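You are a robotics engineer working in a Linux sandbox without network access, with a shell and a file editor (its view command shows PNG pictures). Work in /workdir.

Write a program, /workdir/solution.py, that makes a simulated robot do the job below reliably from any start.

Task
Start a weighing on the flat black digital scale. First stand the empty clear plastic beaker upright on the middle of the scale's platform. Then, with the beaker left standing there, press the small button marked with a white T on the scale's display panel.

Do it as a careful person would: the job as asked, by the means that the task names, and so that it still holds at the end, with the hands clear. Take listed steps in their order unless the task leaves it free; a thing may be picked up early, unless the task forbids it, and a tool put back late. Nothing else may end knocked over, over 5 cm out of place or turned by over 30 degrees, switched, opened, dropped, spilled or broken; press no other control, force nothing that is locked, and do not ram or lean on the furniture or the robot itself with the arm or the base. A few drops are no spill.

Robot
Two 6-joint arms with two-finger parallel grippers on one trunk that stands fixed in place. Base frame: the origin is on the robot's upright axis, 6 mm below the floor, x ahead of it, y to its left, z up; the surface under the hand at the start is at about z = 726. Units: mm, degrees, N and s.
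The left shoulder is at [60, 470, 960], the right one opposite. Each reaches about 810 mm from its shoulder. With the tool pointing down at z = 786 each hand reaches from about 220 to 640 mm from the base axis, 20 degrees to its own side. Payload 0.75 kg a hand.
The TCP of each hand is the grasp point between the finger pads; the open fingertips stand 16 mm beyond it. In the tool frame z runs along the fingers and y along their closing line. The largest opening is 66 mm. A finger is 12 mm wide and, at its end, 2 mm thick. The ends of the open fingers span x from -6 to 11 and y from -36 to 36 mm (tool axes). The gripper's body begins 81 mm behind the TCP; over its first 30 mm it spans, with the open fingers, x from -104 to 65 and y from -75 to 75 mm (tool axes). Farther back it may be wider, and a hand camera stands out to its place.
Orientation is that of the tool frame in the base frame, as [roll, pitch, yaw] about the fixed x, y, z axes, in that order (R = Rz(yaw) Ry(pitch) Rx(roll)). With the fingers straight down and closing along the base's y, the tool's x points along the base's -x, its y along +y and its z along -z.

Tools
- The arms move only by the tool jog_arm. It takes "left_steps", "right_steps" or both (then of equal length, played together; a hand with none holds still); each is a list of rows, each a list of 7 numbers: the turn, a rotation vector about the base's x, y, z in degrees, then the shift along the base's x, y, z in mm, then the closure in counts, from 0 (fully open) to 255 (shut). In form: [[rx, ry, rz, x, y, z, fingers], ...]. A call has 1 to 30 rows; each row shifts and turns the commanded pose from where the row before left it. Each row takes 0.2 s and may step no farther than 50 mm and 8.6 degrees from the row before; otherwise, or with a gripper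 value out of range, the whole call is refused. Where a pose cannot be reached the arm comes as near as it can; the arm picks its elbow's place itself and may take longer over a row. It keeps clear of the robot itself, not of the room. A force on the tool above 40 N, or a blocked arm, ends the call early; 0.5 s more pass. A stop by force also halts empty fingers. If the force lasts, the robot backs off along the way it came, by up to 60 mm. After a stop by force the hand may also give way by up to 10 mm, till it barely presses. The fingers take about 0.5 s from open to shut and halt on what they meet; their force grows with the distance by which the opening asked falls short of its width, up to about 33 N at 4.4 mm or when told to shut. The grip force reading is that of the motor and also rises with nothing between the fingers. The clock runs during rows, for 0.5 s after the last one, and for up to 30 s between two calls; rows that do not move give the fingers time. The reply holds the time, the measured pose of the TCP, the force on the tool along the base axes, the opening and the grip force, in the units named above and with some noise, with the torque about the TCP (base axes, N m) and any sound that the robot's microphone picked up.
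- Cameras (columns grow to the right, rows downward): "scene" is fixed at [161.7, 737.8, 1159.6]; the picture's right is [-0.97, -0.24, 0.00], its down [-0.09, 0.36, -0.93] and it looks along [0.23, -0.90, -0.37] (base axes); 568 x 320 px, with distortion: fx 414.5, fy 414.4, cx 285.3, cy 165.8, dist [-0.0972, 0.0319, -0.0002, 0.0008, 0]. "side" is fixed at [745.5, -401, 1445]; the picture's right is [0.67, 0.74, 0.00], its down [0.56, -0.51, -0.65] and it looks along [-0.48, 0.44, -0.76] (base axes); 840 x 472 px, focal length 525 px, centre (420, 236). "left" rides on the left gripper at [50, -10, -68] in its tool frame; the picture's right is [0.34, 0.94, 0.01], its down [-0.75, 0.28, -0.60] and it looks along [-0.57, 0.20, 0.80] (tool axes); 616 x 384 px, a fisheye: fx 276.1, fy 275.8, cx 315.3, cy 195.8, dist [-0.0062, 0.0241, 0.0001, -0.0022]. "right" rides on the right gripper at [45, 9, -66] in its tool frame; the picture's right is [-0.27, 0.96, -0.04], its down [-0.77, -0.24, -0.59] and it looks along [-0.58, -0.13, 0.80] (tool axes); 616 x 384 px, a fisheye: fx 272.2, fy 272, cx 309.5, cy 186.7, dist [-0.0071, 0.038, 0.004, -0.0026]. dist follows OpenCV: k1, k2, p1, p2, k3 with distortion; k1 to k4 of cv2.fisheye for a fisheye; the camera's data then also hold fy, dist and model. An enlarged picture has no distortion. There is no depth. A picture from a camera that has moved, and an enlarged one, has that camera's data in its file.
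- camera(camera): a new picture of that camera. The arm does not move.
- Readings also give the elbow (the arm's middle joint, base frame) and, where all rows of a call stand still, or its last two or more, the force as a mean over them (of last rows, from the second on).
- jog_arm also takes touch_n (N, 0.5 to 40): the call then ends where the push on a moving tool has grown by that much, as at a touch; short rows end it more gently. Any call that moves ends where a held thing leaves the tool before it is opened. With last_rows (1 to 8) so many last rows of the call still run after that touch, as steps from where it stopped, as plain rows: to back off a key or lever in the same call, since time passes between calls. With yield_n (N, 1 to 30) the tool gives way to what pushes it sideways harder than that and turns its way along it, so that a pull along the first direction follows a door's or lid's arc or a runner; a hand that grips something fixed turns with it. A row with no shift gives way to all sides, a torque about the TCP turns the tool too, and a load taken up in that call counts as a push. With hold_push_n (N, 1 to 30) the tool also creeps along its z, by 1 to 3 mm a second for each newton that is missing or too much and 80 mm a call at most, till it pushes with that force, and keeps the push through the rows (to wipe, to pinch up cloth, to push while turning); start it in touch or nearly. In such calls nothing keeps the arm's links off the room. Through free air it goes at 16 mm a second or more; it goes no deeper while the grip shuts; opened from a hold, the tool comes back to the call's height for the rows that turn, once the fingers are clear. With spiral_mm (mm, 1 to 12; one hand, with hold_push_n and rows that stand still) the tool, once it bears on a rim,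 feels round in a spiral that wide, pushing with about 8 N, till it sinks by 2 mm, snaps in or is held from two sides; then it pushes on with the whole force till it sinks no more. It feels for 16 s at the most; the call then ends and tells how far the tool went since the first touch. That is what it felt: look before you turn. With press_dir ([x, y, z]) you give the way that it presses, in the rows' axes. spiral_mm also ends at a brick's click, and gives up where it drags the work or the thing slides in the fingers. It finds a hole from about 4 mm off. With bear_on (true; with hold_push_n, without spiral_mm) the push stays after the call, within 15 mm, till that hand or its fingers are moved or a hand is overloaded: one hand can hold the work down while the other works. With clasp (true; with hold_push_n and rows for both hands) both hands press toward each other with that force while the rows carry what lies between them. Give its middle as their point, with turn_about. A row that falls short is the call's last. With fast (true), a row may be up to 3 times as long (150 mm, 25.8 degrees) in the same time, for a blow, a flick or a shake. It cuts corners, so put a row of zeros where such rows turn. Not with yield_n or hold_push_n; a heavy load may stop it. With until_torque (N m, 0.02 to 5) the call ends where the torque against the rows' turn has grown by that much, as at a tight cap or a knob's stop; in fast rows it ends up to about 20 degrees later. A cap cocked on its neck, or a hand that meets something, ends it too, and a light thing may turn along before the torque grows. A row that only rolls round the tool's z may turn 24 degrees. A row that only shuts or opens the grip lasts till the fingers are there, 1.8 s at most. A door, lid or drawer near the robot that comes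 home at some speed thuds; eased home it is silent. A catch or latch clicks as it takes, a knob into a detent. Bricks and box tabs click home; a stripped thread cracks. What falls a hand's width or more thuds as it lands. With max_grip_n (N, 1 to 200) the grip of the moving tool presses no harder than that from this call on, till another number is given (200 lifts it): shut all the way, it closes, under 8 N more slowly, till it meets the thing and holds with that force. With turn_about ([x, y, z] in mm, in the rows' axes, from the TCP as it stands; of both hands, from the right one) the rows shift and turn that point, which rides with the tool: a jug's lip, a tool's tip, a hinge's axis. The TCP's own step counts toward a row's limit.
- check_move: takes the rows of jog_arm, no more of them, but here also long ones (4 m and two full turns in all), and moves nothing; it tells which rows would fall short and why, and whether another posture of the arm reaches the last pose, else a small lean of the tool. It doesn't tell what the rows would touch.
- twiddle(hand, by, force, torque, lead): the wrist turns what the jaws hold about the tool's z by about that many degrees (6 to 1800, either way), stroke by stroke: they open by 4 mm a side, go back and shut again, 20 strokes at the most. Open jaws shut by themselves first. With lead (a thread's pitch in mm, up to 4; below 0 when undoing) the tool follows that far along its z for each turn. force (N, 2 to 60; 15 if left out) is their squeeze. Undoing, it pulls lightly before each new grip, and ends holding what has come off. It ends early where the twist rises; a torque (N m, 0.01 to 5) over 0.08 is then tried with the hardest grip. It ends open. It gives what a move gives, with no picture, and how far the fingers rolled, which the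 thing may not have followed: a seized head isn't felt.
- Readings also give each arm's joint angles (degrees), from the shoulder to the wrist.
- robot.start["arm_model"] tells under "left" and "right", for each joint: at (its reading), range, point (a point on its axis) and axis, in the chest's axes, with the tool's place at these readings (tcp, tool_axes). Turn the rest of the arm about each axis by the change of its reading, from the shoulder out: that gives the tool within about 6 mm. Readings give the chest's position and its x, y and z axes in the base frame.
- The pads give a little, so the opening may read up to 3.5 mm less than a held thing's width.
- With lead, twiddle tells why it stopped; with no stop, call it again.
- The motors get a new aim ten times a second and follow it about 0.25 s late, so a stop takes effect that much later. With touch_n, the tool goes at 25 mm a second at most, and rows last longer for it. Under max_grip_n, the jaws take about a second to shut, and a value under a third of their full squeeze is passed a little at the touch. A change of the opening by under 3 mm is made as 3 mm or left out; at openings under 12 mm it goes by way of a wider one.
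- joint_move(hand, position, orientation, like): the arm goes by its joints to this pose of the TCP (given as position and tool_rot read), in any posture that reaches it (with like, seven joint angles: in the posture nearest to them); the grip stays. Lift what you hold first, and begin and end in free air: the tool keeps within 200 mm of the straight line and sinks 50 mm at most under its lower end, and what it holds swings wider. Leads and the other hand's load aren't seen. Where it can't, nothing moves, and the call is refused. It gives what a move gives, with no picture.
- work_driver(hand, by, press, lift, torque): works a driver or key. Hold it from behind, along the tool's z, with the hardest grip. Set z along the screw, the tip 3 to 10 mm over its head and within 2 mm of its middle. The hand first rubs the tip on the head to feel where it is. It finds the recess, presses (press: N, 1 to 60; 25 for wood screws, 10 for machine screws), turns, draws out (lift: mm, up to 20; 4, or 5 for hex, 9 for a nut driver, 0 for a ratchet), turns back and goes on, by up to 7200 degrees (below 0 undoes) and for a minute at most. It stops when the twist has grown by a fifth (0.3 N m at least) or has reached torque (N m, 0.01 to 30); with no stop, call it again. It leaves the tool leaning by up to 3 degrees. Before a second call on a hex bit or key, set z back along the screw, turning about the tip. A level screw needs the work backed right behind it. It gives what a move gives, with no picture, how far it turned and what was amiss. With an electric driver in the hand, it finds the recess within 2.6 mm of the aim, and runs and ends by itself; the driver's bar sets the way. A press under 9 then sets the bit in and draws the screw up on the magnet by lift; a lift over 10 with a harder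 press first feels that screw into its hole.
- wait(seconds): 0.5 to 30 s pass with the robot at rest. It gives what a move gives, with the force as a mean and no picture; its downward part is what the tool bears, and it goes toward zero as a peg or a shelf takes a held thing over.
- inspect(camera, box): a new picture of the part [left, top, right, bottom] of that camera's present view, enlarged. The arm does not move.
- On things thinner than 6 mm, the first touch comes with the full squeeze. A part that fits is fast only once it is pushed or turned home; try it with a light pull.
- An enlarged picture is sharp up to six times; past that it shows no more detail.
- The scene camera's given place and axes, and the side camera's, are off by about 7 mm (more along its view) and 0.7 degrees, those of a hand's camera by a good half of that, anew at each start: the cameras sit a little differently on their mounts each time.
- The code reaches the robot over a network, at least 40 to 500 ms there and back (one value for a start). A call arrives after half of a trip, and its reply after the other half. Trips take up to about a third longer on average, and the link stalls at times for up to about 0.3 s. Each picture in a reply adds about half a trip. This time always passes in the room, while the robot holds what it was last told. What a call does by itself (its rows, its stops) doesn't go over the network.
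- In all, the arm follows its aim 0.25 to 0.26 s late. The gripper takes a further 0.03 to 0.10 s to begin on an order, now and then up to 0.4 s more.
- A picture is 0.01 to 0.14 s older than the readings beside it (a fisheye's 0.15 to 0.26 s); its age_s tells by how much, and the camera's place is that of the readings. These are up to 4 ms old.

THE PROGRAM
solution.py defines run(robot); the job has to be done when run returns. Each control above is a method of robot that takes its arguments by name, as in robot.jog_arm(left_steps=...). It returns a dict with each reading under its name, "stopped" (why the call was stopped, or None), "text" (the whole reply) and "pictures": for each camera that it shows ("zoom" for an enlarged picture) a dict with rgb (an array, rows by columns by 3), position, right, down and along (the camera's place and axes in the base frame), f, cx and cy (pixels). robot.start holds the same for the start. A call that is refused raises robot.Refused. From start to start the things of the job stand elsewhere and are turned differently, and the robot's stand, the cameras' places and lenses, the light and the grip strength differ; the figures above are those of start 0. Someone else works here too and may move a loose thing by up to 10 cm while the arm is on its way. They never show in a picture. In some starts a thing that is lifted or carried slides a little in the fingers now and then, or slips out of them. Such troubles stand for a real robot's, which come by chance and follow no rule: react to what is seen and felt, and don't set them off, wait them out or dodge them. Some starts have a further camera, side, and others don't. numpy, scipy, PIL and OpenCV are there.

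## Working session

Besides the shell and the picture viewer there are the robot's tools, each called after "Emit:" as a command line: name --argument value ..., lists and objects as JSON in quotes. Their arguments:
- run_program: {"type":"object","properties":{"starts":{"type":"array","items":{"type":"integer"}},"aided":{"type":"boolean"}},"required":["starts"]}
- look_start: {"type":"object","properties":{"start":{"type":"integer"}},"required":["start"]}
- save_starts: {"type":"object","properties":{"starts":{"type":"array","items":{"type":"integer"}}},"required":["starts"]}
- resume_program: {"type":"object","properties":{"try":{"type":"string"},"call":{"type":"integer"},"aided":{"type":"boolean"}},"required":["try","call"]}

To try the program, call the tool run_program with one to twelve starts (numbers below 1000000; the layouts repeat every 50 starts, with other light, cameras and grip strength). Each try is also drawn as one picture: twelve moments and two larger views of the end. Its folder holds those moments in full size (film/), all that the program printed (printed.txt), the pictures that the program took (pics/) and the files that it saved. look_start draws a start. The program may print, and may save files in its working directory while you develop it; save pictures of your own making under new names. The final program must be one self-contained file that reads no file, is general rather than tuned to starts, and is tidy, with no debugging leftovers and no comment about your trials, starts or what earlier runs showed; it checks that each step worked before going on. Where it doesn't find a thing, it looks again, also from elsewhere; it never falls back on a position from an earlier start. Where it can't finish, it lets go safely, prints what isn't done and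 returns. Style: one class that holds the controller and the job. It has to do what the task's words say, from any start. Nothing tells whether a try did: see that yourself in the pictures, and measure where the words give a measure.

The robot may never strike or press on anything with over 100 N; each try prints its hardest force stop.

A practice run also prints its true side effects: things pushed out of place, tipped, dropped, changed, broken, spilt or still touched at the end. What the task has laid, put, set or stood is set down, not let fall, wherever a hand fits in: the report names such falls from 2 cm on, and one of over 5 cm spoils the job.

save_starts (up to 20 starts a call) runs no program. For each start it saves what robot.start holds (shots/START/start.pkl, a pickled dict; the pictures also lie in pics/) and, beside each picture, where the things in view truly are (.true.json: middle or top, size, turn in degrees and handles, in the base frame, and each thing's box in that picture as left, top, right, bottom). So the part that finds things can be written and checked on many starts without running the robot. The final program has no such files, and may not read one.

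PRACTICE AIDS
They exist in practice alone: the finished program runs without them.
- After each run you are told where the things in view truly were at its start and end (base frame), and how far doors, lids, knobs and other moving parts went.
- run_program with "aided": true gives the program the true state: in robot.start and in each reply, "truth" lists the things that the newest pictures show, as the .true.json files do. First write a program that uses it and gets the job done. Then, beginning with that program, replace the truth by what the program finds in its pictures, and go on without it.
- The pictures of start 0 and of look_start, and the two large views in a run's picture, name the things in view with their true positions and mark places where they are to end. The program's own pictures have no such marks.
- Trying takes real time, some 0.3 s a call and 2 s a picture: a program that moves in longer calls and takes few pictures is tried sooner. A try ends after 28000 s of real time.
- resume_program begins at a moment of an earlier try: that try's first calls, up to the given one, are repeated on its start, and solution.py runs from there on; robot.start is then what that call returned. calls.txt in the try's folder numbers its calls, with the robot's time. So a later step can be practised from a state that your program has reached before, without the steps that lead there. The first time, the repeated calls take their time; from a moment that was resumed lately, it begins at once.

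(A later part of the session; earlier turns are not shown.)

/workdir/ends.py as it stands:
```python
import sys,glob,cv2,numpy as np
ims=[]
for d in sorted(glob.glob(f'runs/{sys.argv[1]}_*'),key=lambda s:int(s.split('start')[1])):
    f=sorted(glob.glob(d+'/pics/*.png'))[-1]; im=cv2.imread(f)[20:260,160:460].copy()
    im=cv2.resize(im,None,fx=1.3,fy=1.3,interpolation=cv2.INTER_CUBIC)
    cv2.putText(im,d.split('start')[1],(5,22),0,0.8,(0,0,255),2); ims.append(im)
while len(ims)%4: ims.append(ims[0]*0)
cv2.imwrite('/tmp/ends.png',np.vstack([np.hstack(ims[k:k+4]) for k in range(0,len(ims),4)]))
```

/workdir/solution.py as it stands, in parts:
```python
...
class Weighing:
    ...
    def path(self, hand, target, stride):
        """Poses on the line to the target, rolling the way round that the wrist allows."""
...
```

View /tmp/sb.png

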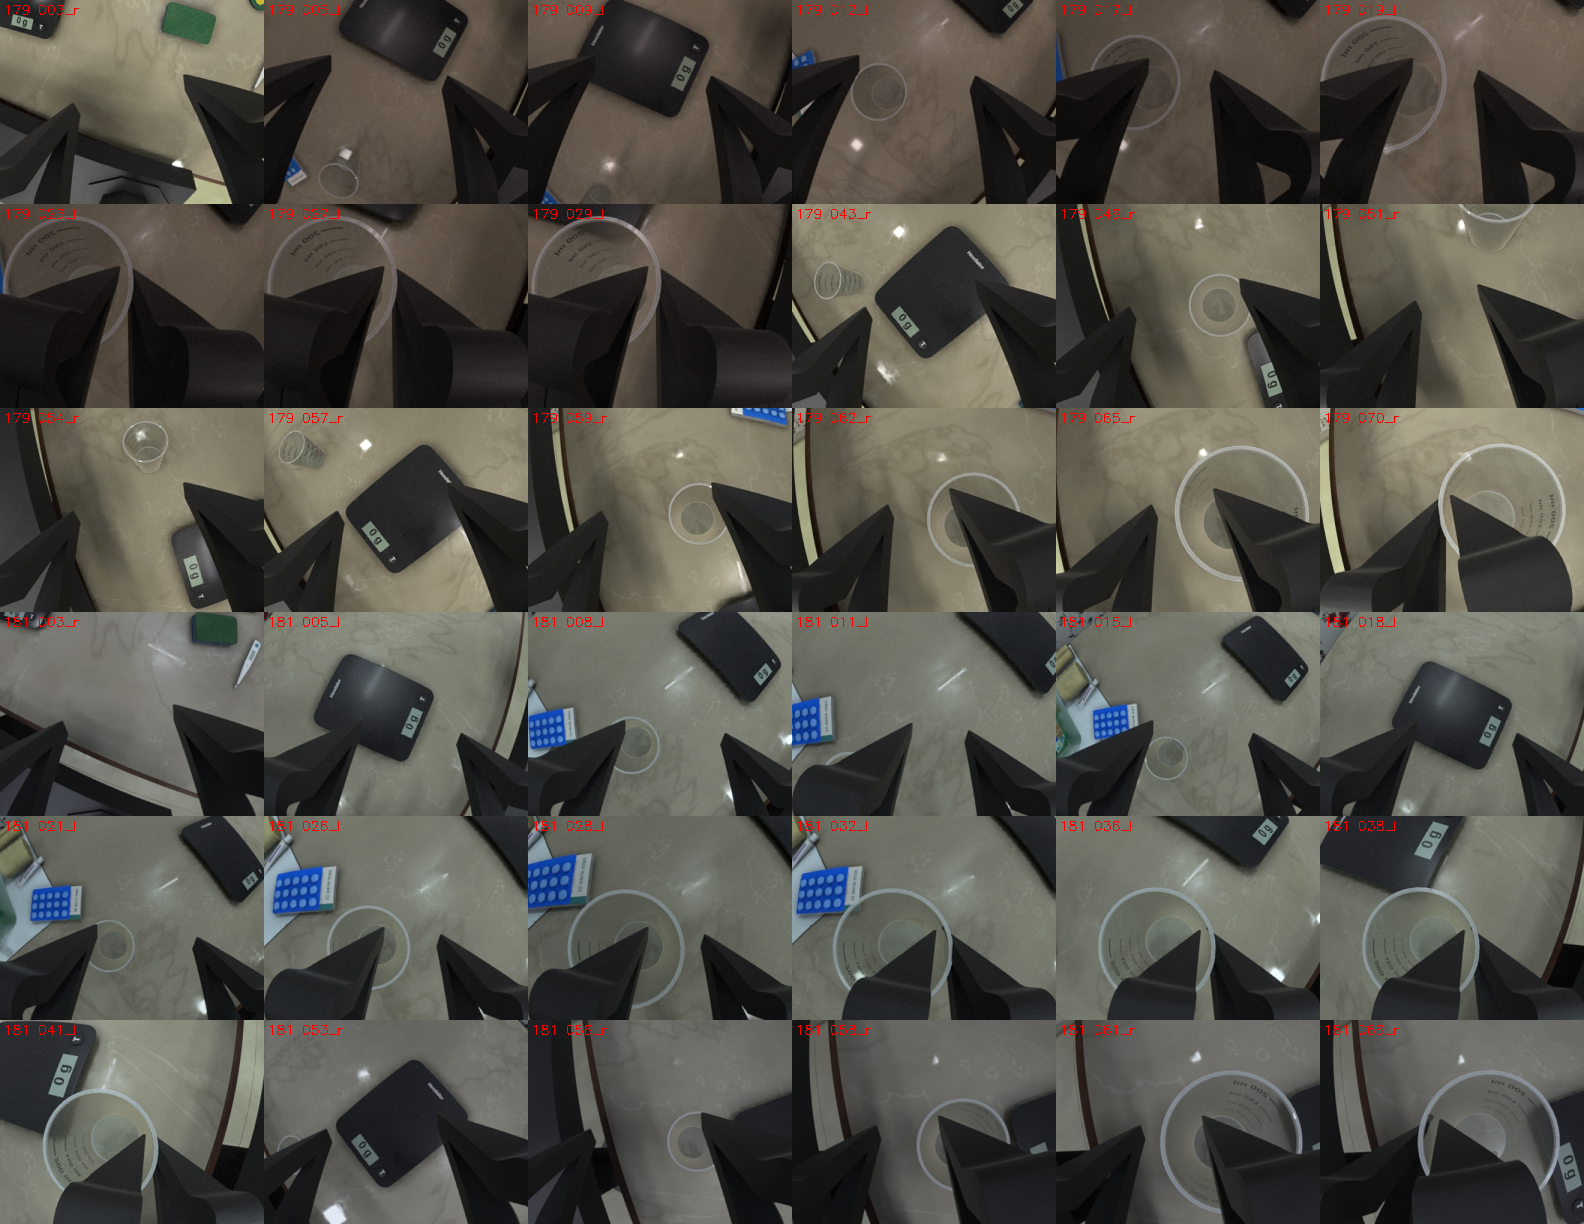

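Emit:
run_program --starts '[38,39,40,41,42,43,44,45,46,47,48,49]'

```text
start 38: the program ran to its end; ended at 219 s after 113 calls; force stops 0; side effects: none; picture: runs/022_start38/film.png
truly, at the start (base frame, mm): plastic beaker middle [459.0, 83.0, 771.0], turned -92.0 degrees; kitchen scale pan top [518.0, -75.0, 743.0], turned -75.0 degrees; kitchen scale tare button middle [432.0, -155.0, 744.0], slid to -0.0 (shut 0.0, open 2.0); kitchen scale middle [501.0, -80.0, 734.0], turned -75.0 degrees; sponge middle [465.0, -445.0, 739.0]
truly, at the end (base frame, mm): plastic beaker middle [519.0, -78.0, 789.0], turned -136.0 degrees; kitchen scale pan top [518.0, -75.0, 743.0], turned -75.0 degrees; kitchen scale tare button middle [432.0, -155.0, 744.0], slid to -0.0 (shut 0.0, open 2.0); sponge middle [465.0, -445.0, 739.0]; digital thermometer middle [509.0, -633.0, 730.0], turned -94.0 degrees; plaster pack middle [680.0, 284.0, 731.0], turned -109.0 degrees; tablet strip middle [689.0, 280.0, 739.0], turned -109.0 degrees; antiseptic bottle middle [705.0, 444.0, 741.0], turned -3.0 degrees; kitchen scale middle [501.0, -80.0, 734.0], turned -75.0 degrees; thermometer button middle [562.0, -637.0, 735.0], slid to -0.0 (shut 0.0, open 1.0); bottle cap middle [707.0, 487.0, 741.0], turned -3.0 degrees; tablet strip middle [680.0, 562.0, 728.0], turned 0.0 degrees; short tablet strip middle [729.0, 500.0, 744.0], turned 86.0 degrees; first-aid box lid middle [714.0, -505.0, 730.0], turned -100.0 degrees
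truly, parts that move: kitchen scale tare button slides from 0 (shut) to 2 (open) mm: -0 at the start, -0 to 2 on the way, -0 at the end; thermometer button slides from 0 (shut) to 1 (open) mm: -0 at the start, -0 to -0 on the way, -0 at the end
Setback: the beaker has left the platform's middle
Done: the beaker stands on the scale and the scale is tared.

start 39: the program ran to its end; ended at 123 s after 74 calls; force stops 0; side effects: none; picture: runs/022_start39/film.png
truly, at the start (base frame, mm): plastic beaker middle [496.0, 154.0, 760.0], turned 147.0 degrees; kitchen scale pan top [501.0, -148.0, 732.0], turned -101.0 degrees; kitchen scale tare button middle [389.0, -183.0, 733.0], slid to -0.0 (shut 0.0, open 2.0); kitchen scale middle [483.0, -145.0, 723.0], turned -101.0 degrees; plaster pack middle [632.0, 248.0, 719.0], turned -53.0 degrees; tablet strip middle [641.0, 254.0, 727.0], turned -52.0 degrees; sponge middle [435.0, -520.0, 728.0]; tube cap middle [758.0, 204.0, 724.0], turned -1.0 degrees; ointment tube middle [759.0, 243.0, 719.0], turned -1.0 degrees
truly, at the end (base frame, mm): plastic beaker middle [500.0, -151.0, 778.0], turned 102.0 degrees; kitchen scale pan top [501.0, -148.0, 732.0], turned -101.0 degrees; kitchen scale tare button middle [389.0, -183.0, 733.0], slid to -0.0 (shut 0.0, open 2.0); sponge middle [435.0, -520.0, 728.0]; kitchen scale middle [483.0, -145.0, 723.0], turned -101.0 degrees; tablet strip middle [641.0, 254.0, 727.0], turned -52.0 degrees; plaster pack middle [632.0, 248.0, 719.0], turned -53.0 degrees; digital thermometer middle [468.0, -685.0, 718.0], turned -97.0 degrees; thermometer button middle [521.0, -691.0, 724.0], slid to -0.0 (shut 0.0, open 1.0)
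truly, parts that move: kitchen scale tare button slides from 0 (shut) to 2 (open) mm: -0 at the start, -0 to 2 on the way, -0 at the end; thermometer button slides from 0 (shut) to 1 (open) mm: -0 at the start, -0 to -0 on the way, -0 at the end
Done: the beaker stands on the scale and the scale is tared.

start 40: the program ran to its end; ended at 122 s after 80 calls; force stops 0; side effects: none; picture: runs/022_start40/film.png
truly, at the start (base frame, mm): plastic beaker middle [418.0, 230.0, 774.0], turned -168.0 degrees; kitchen scale pan top [492.0, -72.0, 746.0], turned -76.0 degrees; kitchen scale tare button middle [405.0, -150.0, 747.0], slid to -0.0 (shut 0.0, open 2.0); kitchen scale middle [475.0, -76.0, 737.0], turned -76.0 degrees; sponge middle [453.0, -468.0, 742.0]; plaster pack middle [570.0, 344.0, 733.0], turned -63.0 degrees; tablet strip middle [579.0, 349.0, 741.0], turned -62.0 degrees
truly, at the end (base frame, mm): plastic beaker middle [494.0, -73.0, 792.0], turned 145.0 degrees; kitchen scale pan top [492.0, -72.0, 746.0], turned -76.0 degrees; kitchen scale tare button middle [405.0, -150.0, 747.0], slid to -0.0 (shut 0.0, open 2.0); sponge middle [453.0, -468.0, 742.0]; tablet strip middle [579.0, 349.0, 741.0], turned -62.0 degrees; plaster pack middle [570.0, 344.0, 733.0], turned -63.0 degrees; antiseptic bottle middle [623.0, 483.0, 743.0], turned 1.0 degrees; bottle cap middle [623.0, 526.0, 743.0], turned 1.0 degrees; digital thermometer middle [511.0, -606.0, 733.0], turned -89.0 degrees; short tablet strip middle [643.0, 541.0, 747.0], turned 90.0 degrees; thermometer button middle [564.0, -606.0, 738.0], slid to -0.0 (shut 0.0, open 1.0); ointment tube middle [683.0, 351.0, 734.0], turned 7.0 degrees; cut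 tablet strip middle [655.0, 513.0, 733.0], turned -89.0 degrees; tablet strip middle [590.0, 599.0, 730.0], turned 5.0 degrees; tube cap middle [688.0, 312.0, 739.0], turned 7.0 degrees; first-aid box middle [705.0, 484.0, 765.0], turned -89.0 degrees
truly, parts that move: kitchen scale tare button slides from 0 (shut) to 2 (open) mm: -0 at the start, -0 to 2 on the way, -0 at the end; thermometer button slides from 0 (shut) to 1 (open) mm: -0 at the start, -0 to -0 on the way, -0 at the end
Done: the beaker stands on the scale and the scale is tared.

start 41: the program ran to its end; ended at 158 s after 83 calls; force stops 0; side effects: none; picture: runs/022_start41/film.png
truly, at the start (base frame, mm): plastic beaker middle [482.0, 88.0, 768.0], turned -153.0 degrees; kitchen scale pan top [495.0, -217.0, 740.0], turned -113.0 degrees; kitchen scale tare button middle [377.0, -227.0, 741.0], slid to -0.0 (shut 0.0, open 2.0); kitchen scale middle [478.0, -210.0, 731.0], turned -113.0 degrees; sponge middle [439.0, -644.0, 736.0]; plaster pack middle [653.0, 153.0, 728.0], turned -45.0 degrees; tablet strip middle [661.0, 160.0, 736.0], turned -45.0 degrees
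truly, at the end (base frame, mm): plastic beaker middle [494.0, -217.0, 786.0], turned 164.0 degrees; kitchen scale pan top [495.0, -217.0, 740.0], turned -113.0 degrees; kitchen scale tare button middle [377.0, -227.0, 741.0], slid to -0.0 (shut 0.0, open 2.0); kitchen scale middle [478.0, -210.0, 731.0], turned -113.0 degrees; sponge middle [439.0, -644.0, 736.0]; tablet strip middle [675.0, 451.0, 725.0], turned -2.0 degrees; bottle cap middle [700.0, 375.0, 738.0], turned -5.0 degrees; short tablet strip middle [722.0, 387.0, 741.0], turned 84.0 degrees; tablet strip middle [661.0, 160.0, 736.0], turned -45.0 degrees; plaster pack middle [653.0, 153.0, 728.0], turned -45.0 degrees
truly, parts that move: kitchen scale tare button slides from 0 (shut) to 2 (open) mm: -0 at the start, -0 to 2 on the way, -0 at the end
Done: the beaker stands on the scale and the scale is tared.

start 42: the program ran to its end; ended at 122 s after 60 calls; force stops 0; side effects: none; picture: runs/022_start42/film.png
truly, at the start (base frame, mm): plastic beaker middle [429.0, -1.0, 774.0], turned 155.0 degrees; kitchen scale pan top [461.0, -178.0, 746.0], turned -80.0 degrees; kitchen scale tare button middle [368.0, -249.0, 747.0], slid to -0.0 (shut 0.0, open 2.0); kitchen scale middle [443.0, -181.0, 737.0], turned -80.0 degrees; sponge middle [444.0, -615.0, 742.0]
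truly, at the end (base frame, mm): plastic beaker middle [460.0, -182.0, 792.0], turned 138.0 degrees; kitchen scale pan top [461.0, -178.0, 746.0], turned -80.0 degrees; kitchen scale tare button middle [368.0, -249.0, 747.0], slid to -0.0 (shut 0.0, open 2.0); kitchen scale middle [443.0, -181.0, 737.0], turned -80.0 degrees; sponge middle [444.0, -615.0, 742.0]; tablet strip middle [653.0, 472.0, 730.0], turned -2.0 degrees; short tablet strip middle [698.0, 408.0, 746.0], turned 84.0 degrees; plaster pack middle [620.0, 189.0, 733.0], turned -129.0 degrees; tablet strip middle [628.0, 182.0, 741.0], turned -128.0 degrees; first-aid box lid middle [655.0, -590.0, 732.0], turned -36.0 degrees; first-aid box middle [754.0, 345.0, 765.0], turned -96.0 degrees; digital thermometer middle [435.0, -716.0, 732.0], turned -96.0 degrees; thermometer button middle [488.0, -722.0, 738.0], slid to -0.0 (shut 0.0, open 1.0)
truly, parts that move: kitchen scale tare button slides from 0 (shut) to 2 (open) mm: -0 at the start, -0 to 2 on the way, -0 at the end; thermometer button slides from 0 (shut) to 1 (open) mm: -0 at the start, -0 to -0 on the way, -0 at the end
Setback: the beaker has been moved
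Done: the beaker stands on the scale and the scale is tared.

start 43: the program ran to its end; ended at 157 s after 97 calls; force stops 0; side effects: none; picture: runs/022_start43/film.png
truly, at the start (base frame, mm): plastic beaker middle [397.0, 106.0, 757.0], turned 138.0 degrees; kitchen scale pan top [458.0, -103.0, 729.0], turned -82.0 degrees; kitchen scale tare button middle [363.0, -172.0, 730.0], slid to -0.0 (shut 0.0, open 2.0); kitchen scale middle [440.0, -105.0, 720.0], turned -82.0 degrees; sponge middle [384.0, -512.0, 725.0]; plaster pack middle [620.0, 268.0, 716.0], turned -122.0 degrees; tablet strip middle [628.0, 261.0, 724.0], turned -121.0 degrees
truly, at the end (base frame, mm): plastic beaker middle [460.0, -104.0, 775.0], turned 102.0 degrees; kitchen scale pan top [458.0, -103.0, 729.0], turned -82.0 degrees; kitchen scale tare button middle [363.0, -172.0, 730.0], slid to -0.0 (shut 0.0, open 2.0); sponge middle [384.0, -512.0, 725.0]; plaster pack middle [620.0, 268.0, 716.0], turned -122.0 degrees; tablet strip middle [628.0, 261.0, 724.0], turned -121.0 degrees; kitchen scale middle [440.0, -105.0, 720.0], turned -82.0 degrees; digital thermometer middle [422.0, -647.0, 716.0], turned -96.0 degrees; thermometer button middle [474.0, -652.0, 721.0], slid to -0.0 (shut 0.0, open 1.0); first-aid box lid middle [647.0, -522.0, 715.0], turned -50.0 degrees
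truly, parts that move: kitchen scale tare button slides from 0 (shut) to 2 (open) mm: -0 at the start, -0 to 2 on the way, -0 at the end; thermometer button slides from 0 (shut) to 1 (open) mm: -0 at the start, -0 to -0 on the way, -0 at the end
Setback: the beaker has been moved
Done: the beaker stands on the scale and the scale is tared.

start 44: the program ran to its end; ended at 210 s after 106 calls; force stops 0; side effects: none; picture: runs/022_start44/film.png
truly, at the start (base frame, mm): plastic beaker middle [437.0, 195.0, 766.0], turned 163.0 degrees; kitchen scale pan top [520.0, -98.0, 738.0], turned -81.0 degrees; kitchen scale tare button middle [426.0, -168.0, 739.0], slid to -0.0 (shut 0.0, open 2.0); kitchen scale middle [502.0, -101.0, 729.0], turned -81.0 degrees; plaster pack middle [588.0, 334.0, 726.0], turned -26.0 degrees; tablet strip middle [593.0, 344.0, 734.0], turned -26.0 degrees; sponge middle [531.0, -495.0, 735.0]
truly, at the end (base frame, mm): plastic beaker middle [520.0, -100.0, 784.0], turned 114.0 degrees; kitchen scale pan top [520.0, -98.0, 738.0], turned -81.0 degrees; kitchen scale tare button middle [426.0, -168.0, 739.0], slid to -0.0 (shut 0.0, open 2.0); sponge middle [531.0, -495.0, 735.0]; tablet strip middle [593.0, 344.0, 734.0], turned -26.0 degrees; plaster pack middle [588.0, 334.0, 726.0], turned -26.0 degrees; short tablet strip middle [626.0, 535.0, 739.0], turned 96.0 degrees; tablet strip middle [568.0, 588.0, 723.0], turned 10.0 degrees; ointment tube middle [684.0, 350.0, 726.0], turned 12.0 degrees; kitchen scale middle [502.0, -101.0, 729.0], turned -81.0 degrees; first-aid box middle [693.0, 485.0, 757.0], turned -83.0 degrees; tube cap middle [693.0, 311.0, 731.0], turned 12.0 degrees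; crepe bandage middle [735.0, 365.0, 742.0]; digital thermometer middle [606.0, -619.0, 725.0], turned -84.0 degrees; antiseptic bottle middle [720.0, 522.0, 739.0], turned -83.0 degrees
truly, parts that move: kitchen scale tare button slides from 0 (shut) to 2 (open) mm: -0 at the start, -0 to 2 on the way, -0 at the end; thermometer button slides from 0 (shut) to 1 (open) mm: -0 at the start, -0 to -0 on the way, -0 at the end
Setback: stopped in row 3 (left hand): the held thing left the tool; the commanded pose is now the measured one
Setback: the beaker is not between the fingers
Setback: the beaker is not between the fingers
Setback: the beaker has been moved
Done: the beaker stands on the scale and the scale is tared.

start 45: the program ran to its end; ended at 132 s after 76 calls; force stops 0; side effects: none; picture: runs/022_start45/film.png
truly, at the start (base frame, mm): plastic beaker middle [488.0, 102.0, 767.0], turned 166.0 degrees; kitchen scale pan top [506.0, -169.0, 739.0], turned -74.0 degrees; kitchen scale tare button middle [422.0, -251.0, 740.0], slid to -0.0 (shut 0.0, open 2.0); kitchen scale middle [489.0, -174.0, 730.0], turned -74.0 degrees; sponge middle [473.0, -532.0, 735.0]; plaster pack middle [623.0, 213.0, 726.0], turned -39.0 degrees; tablet strip middle [631.0, 220.0, 734.0], turned -39.0 degrees
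truly, at the end (base frame, mm): plastic beaker middle [506.0, -170.0, 785.0], turned 131.0 degrees; kitchen scale pan top [506.0, -169.0, 739.0], turned -74.0 degrees; kitchen scale tare button middle [422.0, -251.0, 740.0], slid to -0.0 (shut 0.0, open 2.0); sponge middle [473.0, -532.0, 735.0]; kitchen scale middle [489.0, -174.0, 730.0], turned -74.0 degrees; tablet strip middle [631.0, 220.0, 734.0], turned -39.0 degrees; plaster pack middle [623.0, 213.0, 726.0], turned -39.0 degrees; tablet strip middle [653.0, 499.0, 723.0], turned 2.0 degrees; short tablet strip middle [703.0, 438.0, 740.0], turned 88.0 degrees; digital thermometer middle [514.0, -701.0, 725.0], turned -92.0 degrees; tape spool middle [714.0, 519.0, 734.0], turned -92.0 degrees
truly, parts that move: kitchen scale tare button slides from 0 (shut) to 2 (open) mm: -0 at the start, -0 to 2 on the way, -0 at the end
Done: the beaker stands on the scale and the scale is tared.

start 46: the program ran to its end; ended at 97 s after 60 calls; force stops 0; side effects: none; picture: runs/022_start46/film.png
truly, at the start (base frame, mm): plastic beaker middle [417.0, -35.0, 768.0], turned -170.0 degrees; kitchen scale pan top [437.0, -194.0, 740.0], turned -86.0 degrees; kitchen scale tare button middle [336.0, -256.0, 741.0], slid to -0.0 (shut 0.0, open 2.0); kitchen scale middle [419.0, -196.0, 731.0], turned -86.0 degrees; sponge middle [377.0, -637.0, 736.0]; first-aid box lid middle [611.0, -613.0, 727.0], turned -98.0 degrees
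truly, at the end (base frame, mm): plastic beaker middle [435.0, -197.0, 786.0], turned -176.0 degrees; kitchen scale pan top [437.0, -194.0, 740.0], turned -86.0 degrees; kitchen scale tare button middle [336.0, -256.0, 741.0], slid to -0.0 (shut 0.0, open 2.0); kitchen scale middle [419.0, -196.0, 731.0], turned -86.0 degrees; tablet strip middle [635.0, 452.0, 725.0], turned -3.0 degrees; sponge middle [377.0, -637.0, 736.0]; short tablet strip middle [679.0, 388.0, 741.0], turned 83.0 degrees; plaster pack middle [615.0, 195.0, 727.0], turned -141.0 degrees; tablet strip middle [621.0, 187.0, 736.0], turned -141.0 degrees; first-aid box lid middle [611.0, -613.0, 727.0], turned -98.0 degrees; first-aid box middle [734.0, 323.0, 759.0], turned -97.0 degrees
truly, parts that move: kitchen scale tare button slides from 0 (shut) to 2 (open) mm: -0 at the start, -0 to 2 on the way, -0 at the end
Setback: the beaker has been moved
Done: the beaker stands on the scale and the scale is tared.

start 47: the program ran to its end; ended at 136 s after 86 calls; force stops 0; side effects: none; picture: runs/022_start47/film.png
truly, at the start (base frame, mm): plastic beaker middle [420.0, 246.0, 773.0], turned -150.0 degrees; kitchen scale pan top [507.0, -51.0, 745.0], turned -94.0 degrees; kitchen scale tare button middle [399.0, -98.0, 746.0], slid to -0.0 (shut 0.0, open 2.0); kitchen scale middle [489.0, -50.0, 736.0], turned -94.0 degrees; sponge middle [513.0, -384.0, 741.0]; tablet strip middle [616.0, 351.0, 741.0], turned -118.0 degrees; plaster pack middle [607.0, 357.0, 733.0], turned -118.0 degrees; tube cap middle [687.0, 334.0, 738.0], turned 9.0 degrees; ointment tube middle [681.0, 373.0, 733.0], turned 9.0 degrees
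truly, at the end (base frame, mm): plastic beaker middle [508.0, -49.0, 791.0], turned 169.0 degrees; kitchen scale pan top [507.0, -51.0, 745.0], turned -94.0 degrees; kitchen scale tare button middle [399.0, -98.0, 746.0], slid to -0.0 (shut 0.0, open 2.0); sponge middle [513.0, -384.0, 741.0]; plaster pack middle [607.0, 357.0, 733.0], turned -118.0 degrees; tablet strip middle [616.0, 351.0, 741.0], turned -118.0 degrees; antiseptic bottle middle [616.0, 503.0, 743.0], turned 3.0 degrees; bottle cap middle [613.0, 546.0, 743.0], turned 3.0 degrees; digital thermometer middle [546.0, -590.0, 732.0], turned -87.0 degrees; short tablet strip middle [633.0, 561.0, 746.0], turned 93.0 degrees; ointment tube middle [681.0, 373.0, 733.0], turned 9.0 degrees; tube cap middle [687.0, 334.0, 738.0], turned 9.0 degrees; cut tablet strip middle [646.0, 534.0, 733.0], turned -87.0 degrees; tablet strip middle [578.0, 617.0, 730.0], turned 7.0 degrees; thermometer button middle [599.0, -587.0, 737.0], slid to -0.0 (shut 0.0, open 1.0); first-aid box middle [697.0, 507.0, 764.0], turned -87.0 degrees
truly, parts that move: kitchen scale tare button slides from 0 (shut) to 2 (open) mm: -0 at the start, -0 to 2 on the way, -0 at the end; thermometer button slides from 0 (shut) to 1 (open) mm: -0 at the start, -0 to -0 on the way, -0 at the end
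Setback: the beaker has been moved
Done: the beaker stands on the scale and the scale is tared.

start 48: the program ran to its end; ended at 191 s after 114 calls; force stops 0; side effects: none; picture: runs/022_start48/film.png
truly, at the start (base frame, mm): plastic beaker middle [442.0, 81.0, 775.0], turned 30.0 degrees; kitchen scale pan top [498.0, -67.0, 747.0], turned -69.0 degrees; kitchen scale tare button middle [421.0, -156.0, 748.0], slid to -0.0 (shut 0.0, open 2.0); kitchen scale middle [481.0, -74.0, 738.0], turned -69.0 degrees; sponge middle [512.0, -422.0, 743.0]; plaster pack middle [616.0, 316.0, 734.0], turned -83.0 degrees; tablet strip middle [627.0, 316.0, 743.0], turned -83.0 degrees
truly, at the end (base frame, mm): plastic beaker middle [500.0, -67.0, 793.0], turned -3.0 degrees; kitchen scale pan top [498.0, -67.0, 747.0], turned -69.0 degrees; kitchen scale tare button middle [421.0, -156.0, 748.0], slid to -0.0 (shut 0.0, open 2.0); sponge middle [512.0, -422.0, 743.0]; plaster pack middle [616.0, 316.0, 734.0], turned -83.0 degrees; tablet strip middle [627.0, 316.0, 743.0], turned -83.0 degrees; digital thermometer middle [529.0, -603.0, 734.0], turned -88.0 degrees; thermometer button middle [582.0, -602.0, 739.0], slid to -0.0 (shut 0.0, open 1.0); ointment tube middle [685.0, 356.0, 735.0], turned 8.0 degrees; tablet strip middle [587.0, 603.0, 732.0], turned 6.0 degrees; tube cap middle [690.0, 317.0, 740.0], turned 8.0 degrees; first-aid box middle [704.0, 490.0, 766.0], turned -88.0 degrees; kitchen scale middle [481.0, -74.0, 738.0], turned -69.0 degrees; crepe bandage middle [736.0, 367.0, 751.0]; tape spool middle [646.0, 627.0, 742.0], turned -88.0 degrees; antiseptic bottle middle [734.0, 525.0, 747.0], turned -87.0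 degrees
truly, parts that move: kitchen scale tare button slides from 0 (shut) to 2 (open) mm: -0 at the start, -0 to 2 on the way, -0 at the end; thermometer button slides from 0 (shut) to 1 (open) mm: -0 at the start, -0 to -0 on the way, -0 at the end
Setback: stopped in row 3 (right hand): the held thing left the tool; the commanded pose is now the measured one
Setback: the beaker is not between the fingers
Setback: the beaker is not between the fingers
Setback: the beaker has been moved
Done: the beaker stands on the scale and the scale is tared.

start 49: the program ran to its end; ended at 136 s after 85 calls; force stops 0; side effects: none; picture: runs/022_start49/film.png
truly, at the start (base frame, mm): plastic beaker middle [452.0, 235.0, 765.0], turned -48.0 degrees; kitchen scale pan top [511.0, -53.0, 737.0], turned -103.0 degrees; kitchen scale tare button middle [398.0, -84.0, 738.0], slid to -0.0 (shut 0.0, open 2.0); kitchen scale middle [494.0, -49.0, 728.0], turned -103.0 degrees; sponge middle [526.0, -390.0, 733.0]; plaster pack middle [619.0, 390.0, 724.0], turned -88.0 degrees; tablet strip middle [629.0, 390.0, 733.0], turned -87.0 degrees
truly, at the end (base frame, mm): plastic beaker middle [515.0, -54.0, 783.0], turned -87.0 degrees; kitchen scale pan top [511.0, -53.0, 737.0], turned -103.0 degrees; kitchen scale tare button middle [398.0, -84.0, 738.0], slid to -0.0 (shut 0.0, open 2.0); sponge middle [526.0, -390.0, 733.0]; plaster pack middle [619.0, 390.0, 724.0], turned -88.0 degrees; tablet strip middle [629.0, 390.0, 733.0], turned -87.0 degrees; digital thermometer middle [539.0, -580.0, 724.0], turned -88.0 degrees; thermometer button middle [592.0, -578.0, 729.0], slid to -0.0 (shut 0.0, open 1.0); ointment tube middle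 [693.0, 380.0, 725.0], turned 8.0 degrees; tube cap middle [698.0, 341.0, 730.0], turned 8.0 degrees; first-aid box middle [712.0, 514.0, 756.0], turned -88.0 degrees; crepe bandage middle [744.0, 392.0, 741.0]; kitchen scale middle [494.0, -49.0, 728.0], turned -103.0 degrees; first-aid box lid middle [729.0, -432.0, 724.0], turned -99.0 degrees
truly, parts that move: kitchen scale tare button slides from 0 (shut) to 2 (open) mm: -0 at the start, -0 to 2 on the way, -0 at the end; thermometer button slides from 0 (shut) to 1 (open) mm: -0 at the start, -0 to -0 on the way, -0 at the end
Setback: the beaker has been moved
Done: the beaker stands on the scale and the scale is tared.
```

```bash
cd /workdir && sed -i 's/\[20:260,160:460\]/[0:250,120:440]/; s/fx=1.3,fy=1.3/fx=1.15,fy=1.15/' ends.py && python3 ends.py 022 && python3 - <<'EOF'
import cv2,numpy as np,glob,os
cv2.imwrite('/tmp/f.png',np.vstack([cv2.imread(f'/workdir/runs/022_start{s}/film.png')[:600] for s in (44,48)]))
fs=[f for f in sorted(glob.glob('/workdir/runs/022_start38/pics/*.png')) if '000_' not in f][-24:]
ims=[]
for f in fs:
    im=cv2.resize(cv2.imread(f)[0:340,90:530],(264,204),interpolation=cv2.INTER_AREA)
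    cv2.putText(im,os.path.basename(f)[:5],(3,14),0,0.45,(0,0,255),1); ims.append(im)
cv2.imwrite('/tmp/s38.png',np.vstack([np.hstack(ims[k:k+6]) for k in range(0,24,6)]))
EOF
md5sum solution.py runs/022_start38/solution.py runs/021_start161/solution.py; grep -nE 'truth|pickle|open\(|imwrite|\.save' solution.py; grep -n '#' solution.py
```

```text
16e69cf05adf1cd66964691f59b56052  solution.py
16e69cf05adf1cd66964691f59b56052  runs/022_start38/solution.py
16e69cf05adf1cd66964691f59b56052  runs/021_start161/solution.py
10:COUNTER_GUESS = 726.0  # nominal height, only to begin the first search
12:# The scale in its own frame: origin in the middle of its top, y away from the display.
21:# The beaker in its own frame: origin in the middle of its rim, z up.
27:LYING = 86.0  # its tilt when it lies on its side
29:# The arms. TIP is the middle of the fingertips in the tool frame.
35:STRETCH = 560.0  # from shoulder to wrist; farther out, joint friction reads as a large force
39:# The pinch on the beaker's wall: leans of the tool, the depth under the rim at each, opening and squeeze.
44:CLEARANCE = 22.0  # of the carried beaker over the scale's top
46:# How far a guess of the scale's pose may be off (degrees, then mm): at first sight, and once seen.
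491:        self.lead = dict.fromkeys(SIDES, np.zeros(6))  # each joint's aim, within its friction band
492:        self.level = dict.fromkeys(SIDES, np.eye(3))  # turns the tool as read into the tool as seen
493:        self.mount = dict.fromkeys(SIDES, np.eye(4))  # corrects the camera's place on the hand
501:    # ---- Moving ----
620:    # ---- Looking ----
722:    # ---- The beaker ----
971:    # ---- The button ----
1037:    # ---- The job ----
```

View /tmp/ends.png

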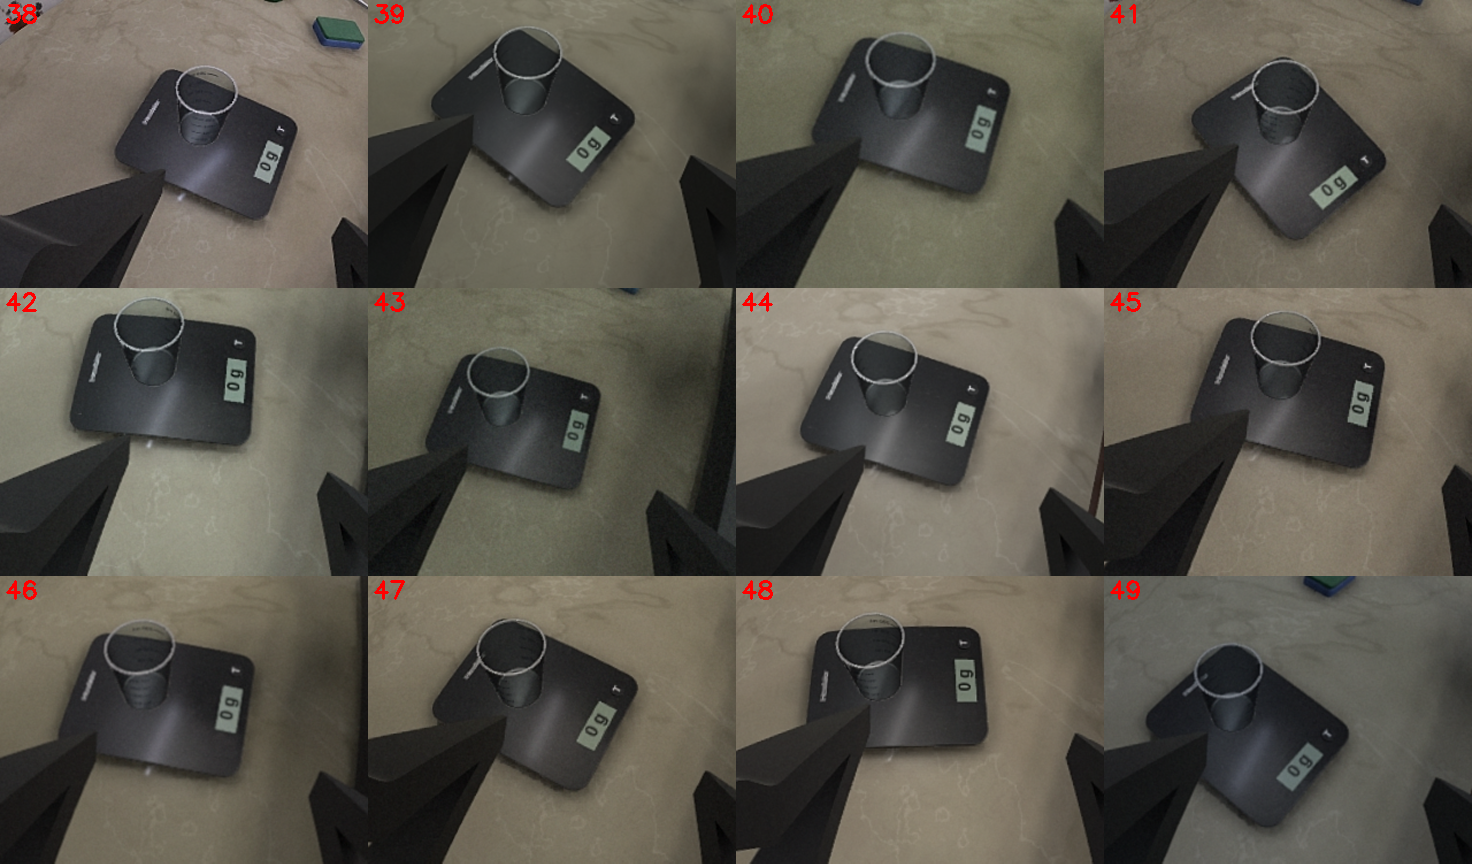

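View /tmp/f.png

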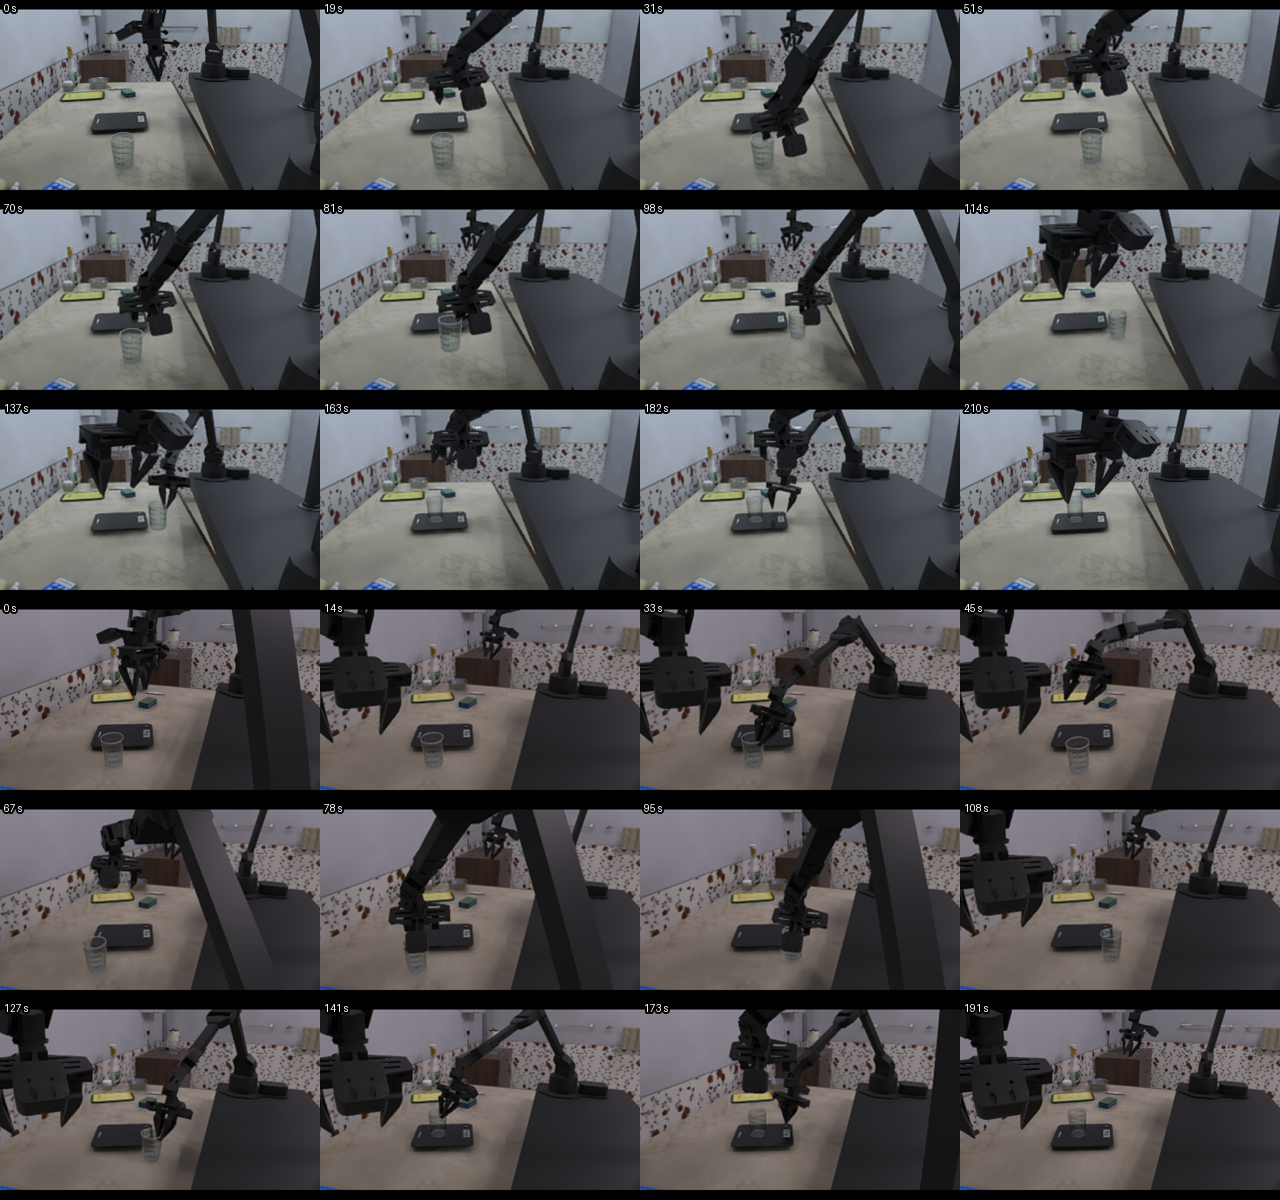

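View /tmp/s38.png

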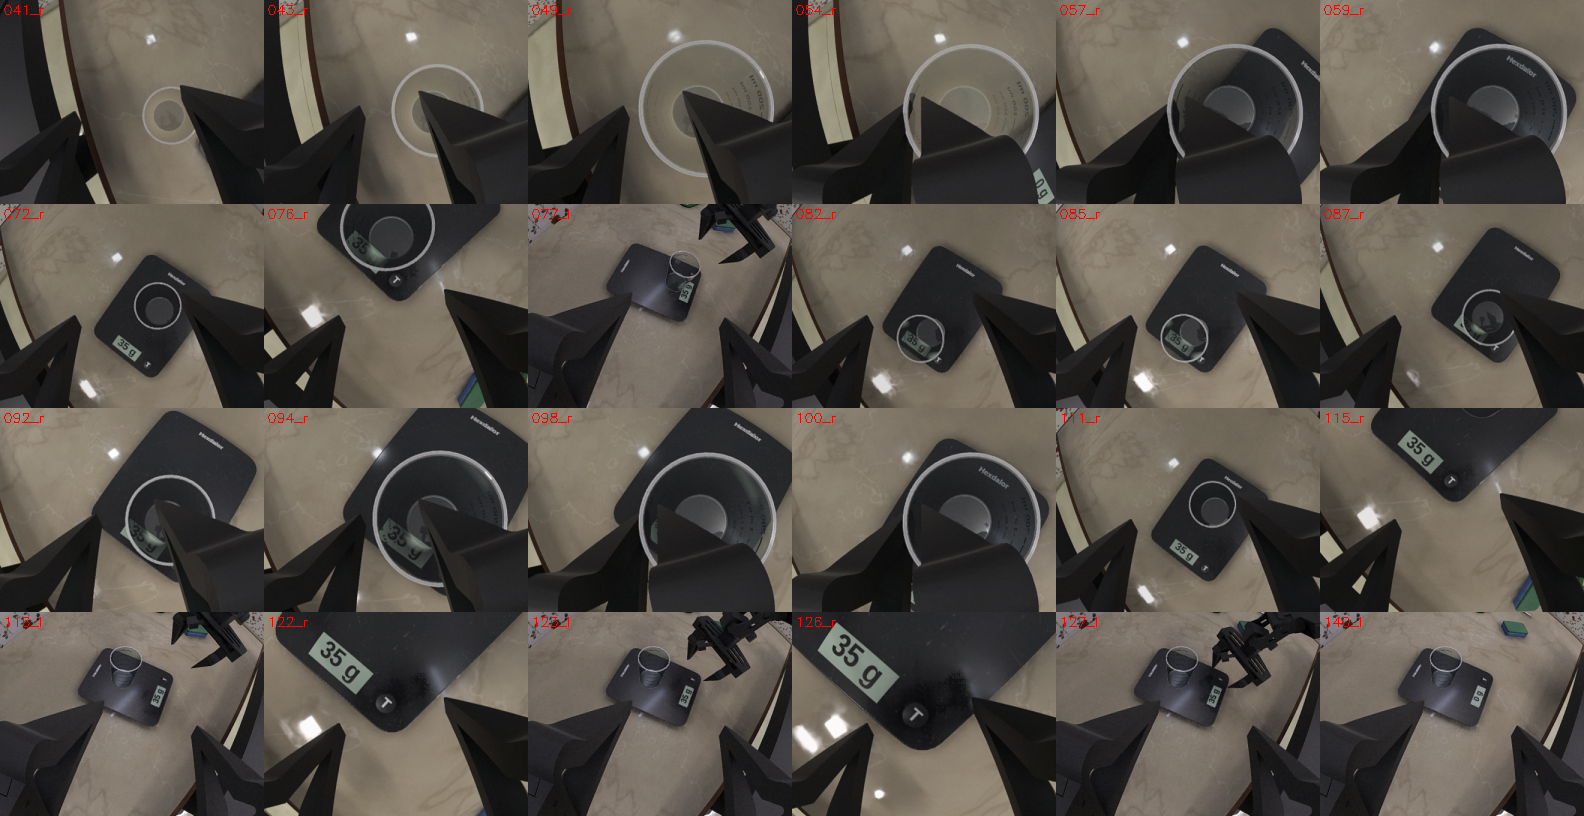

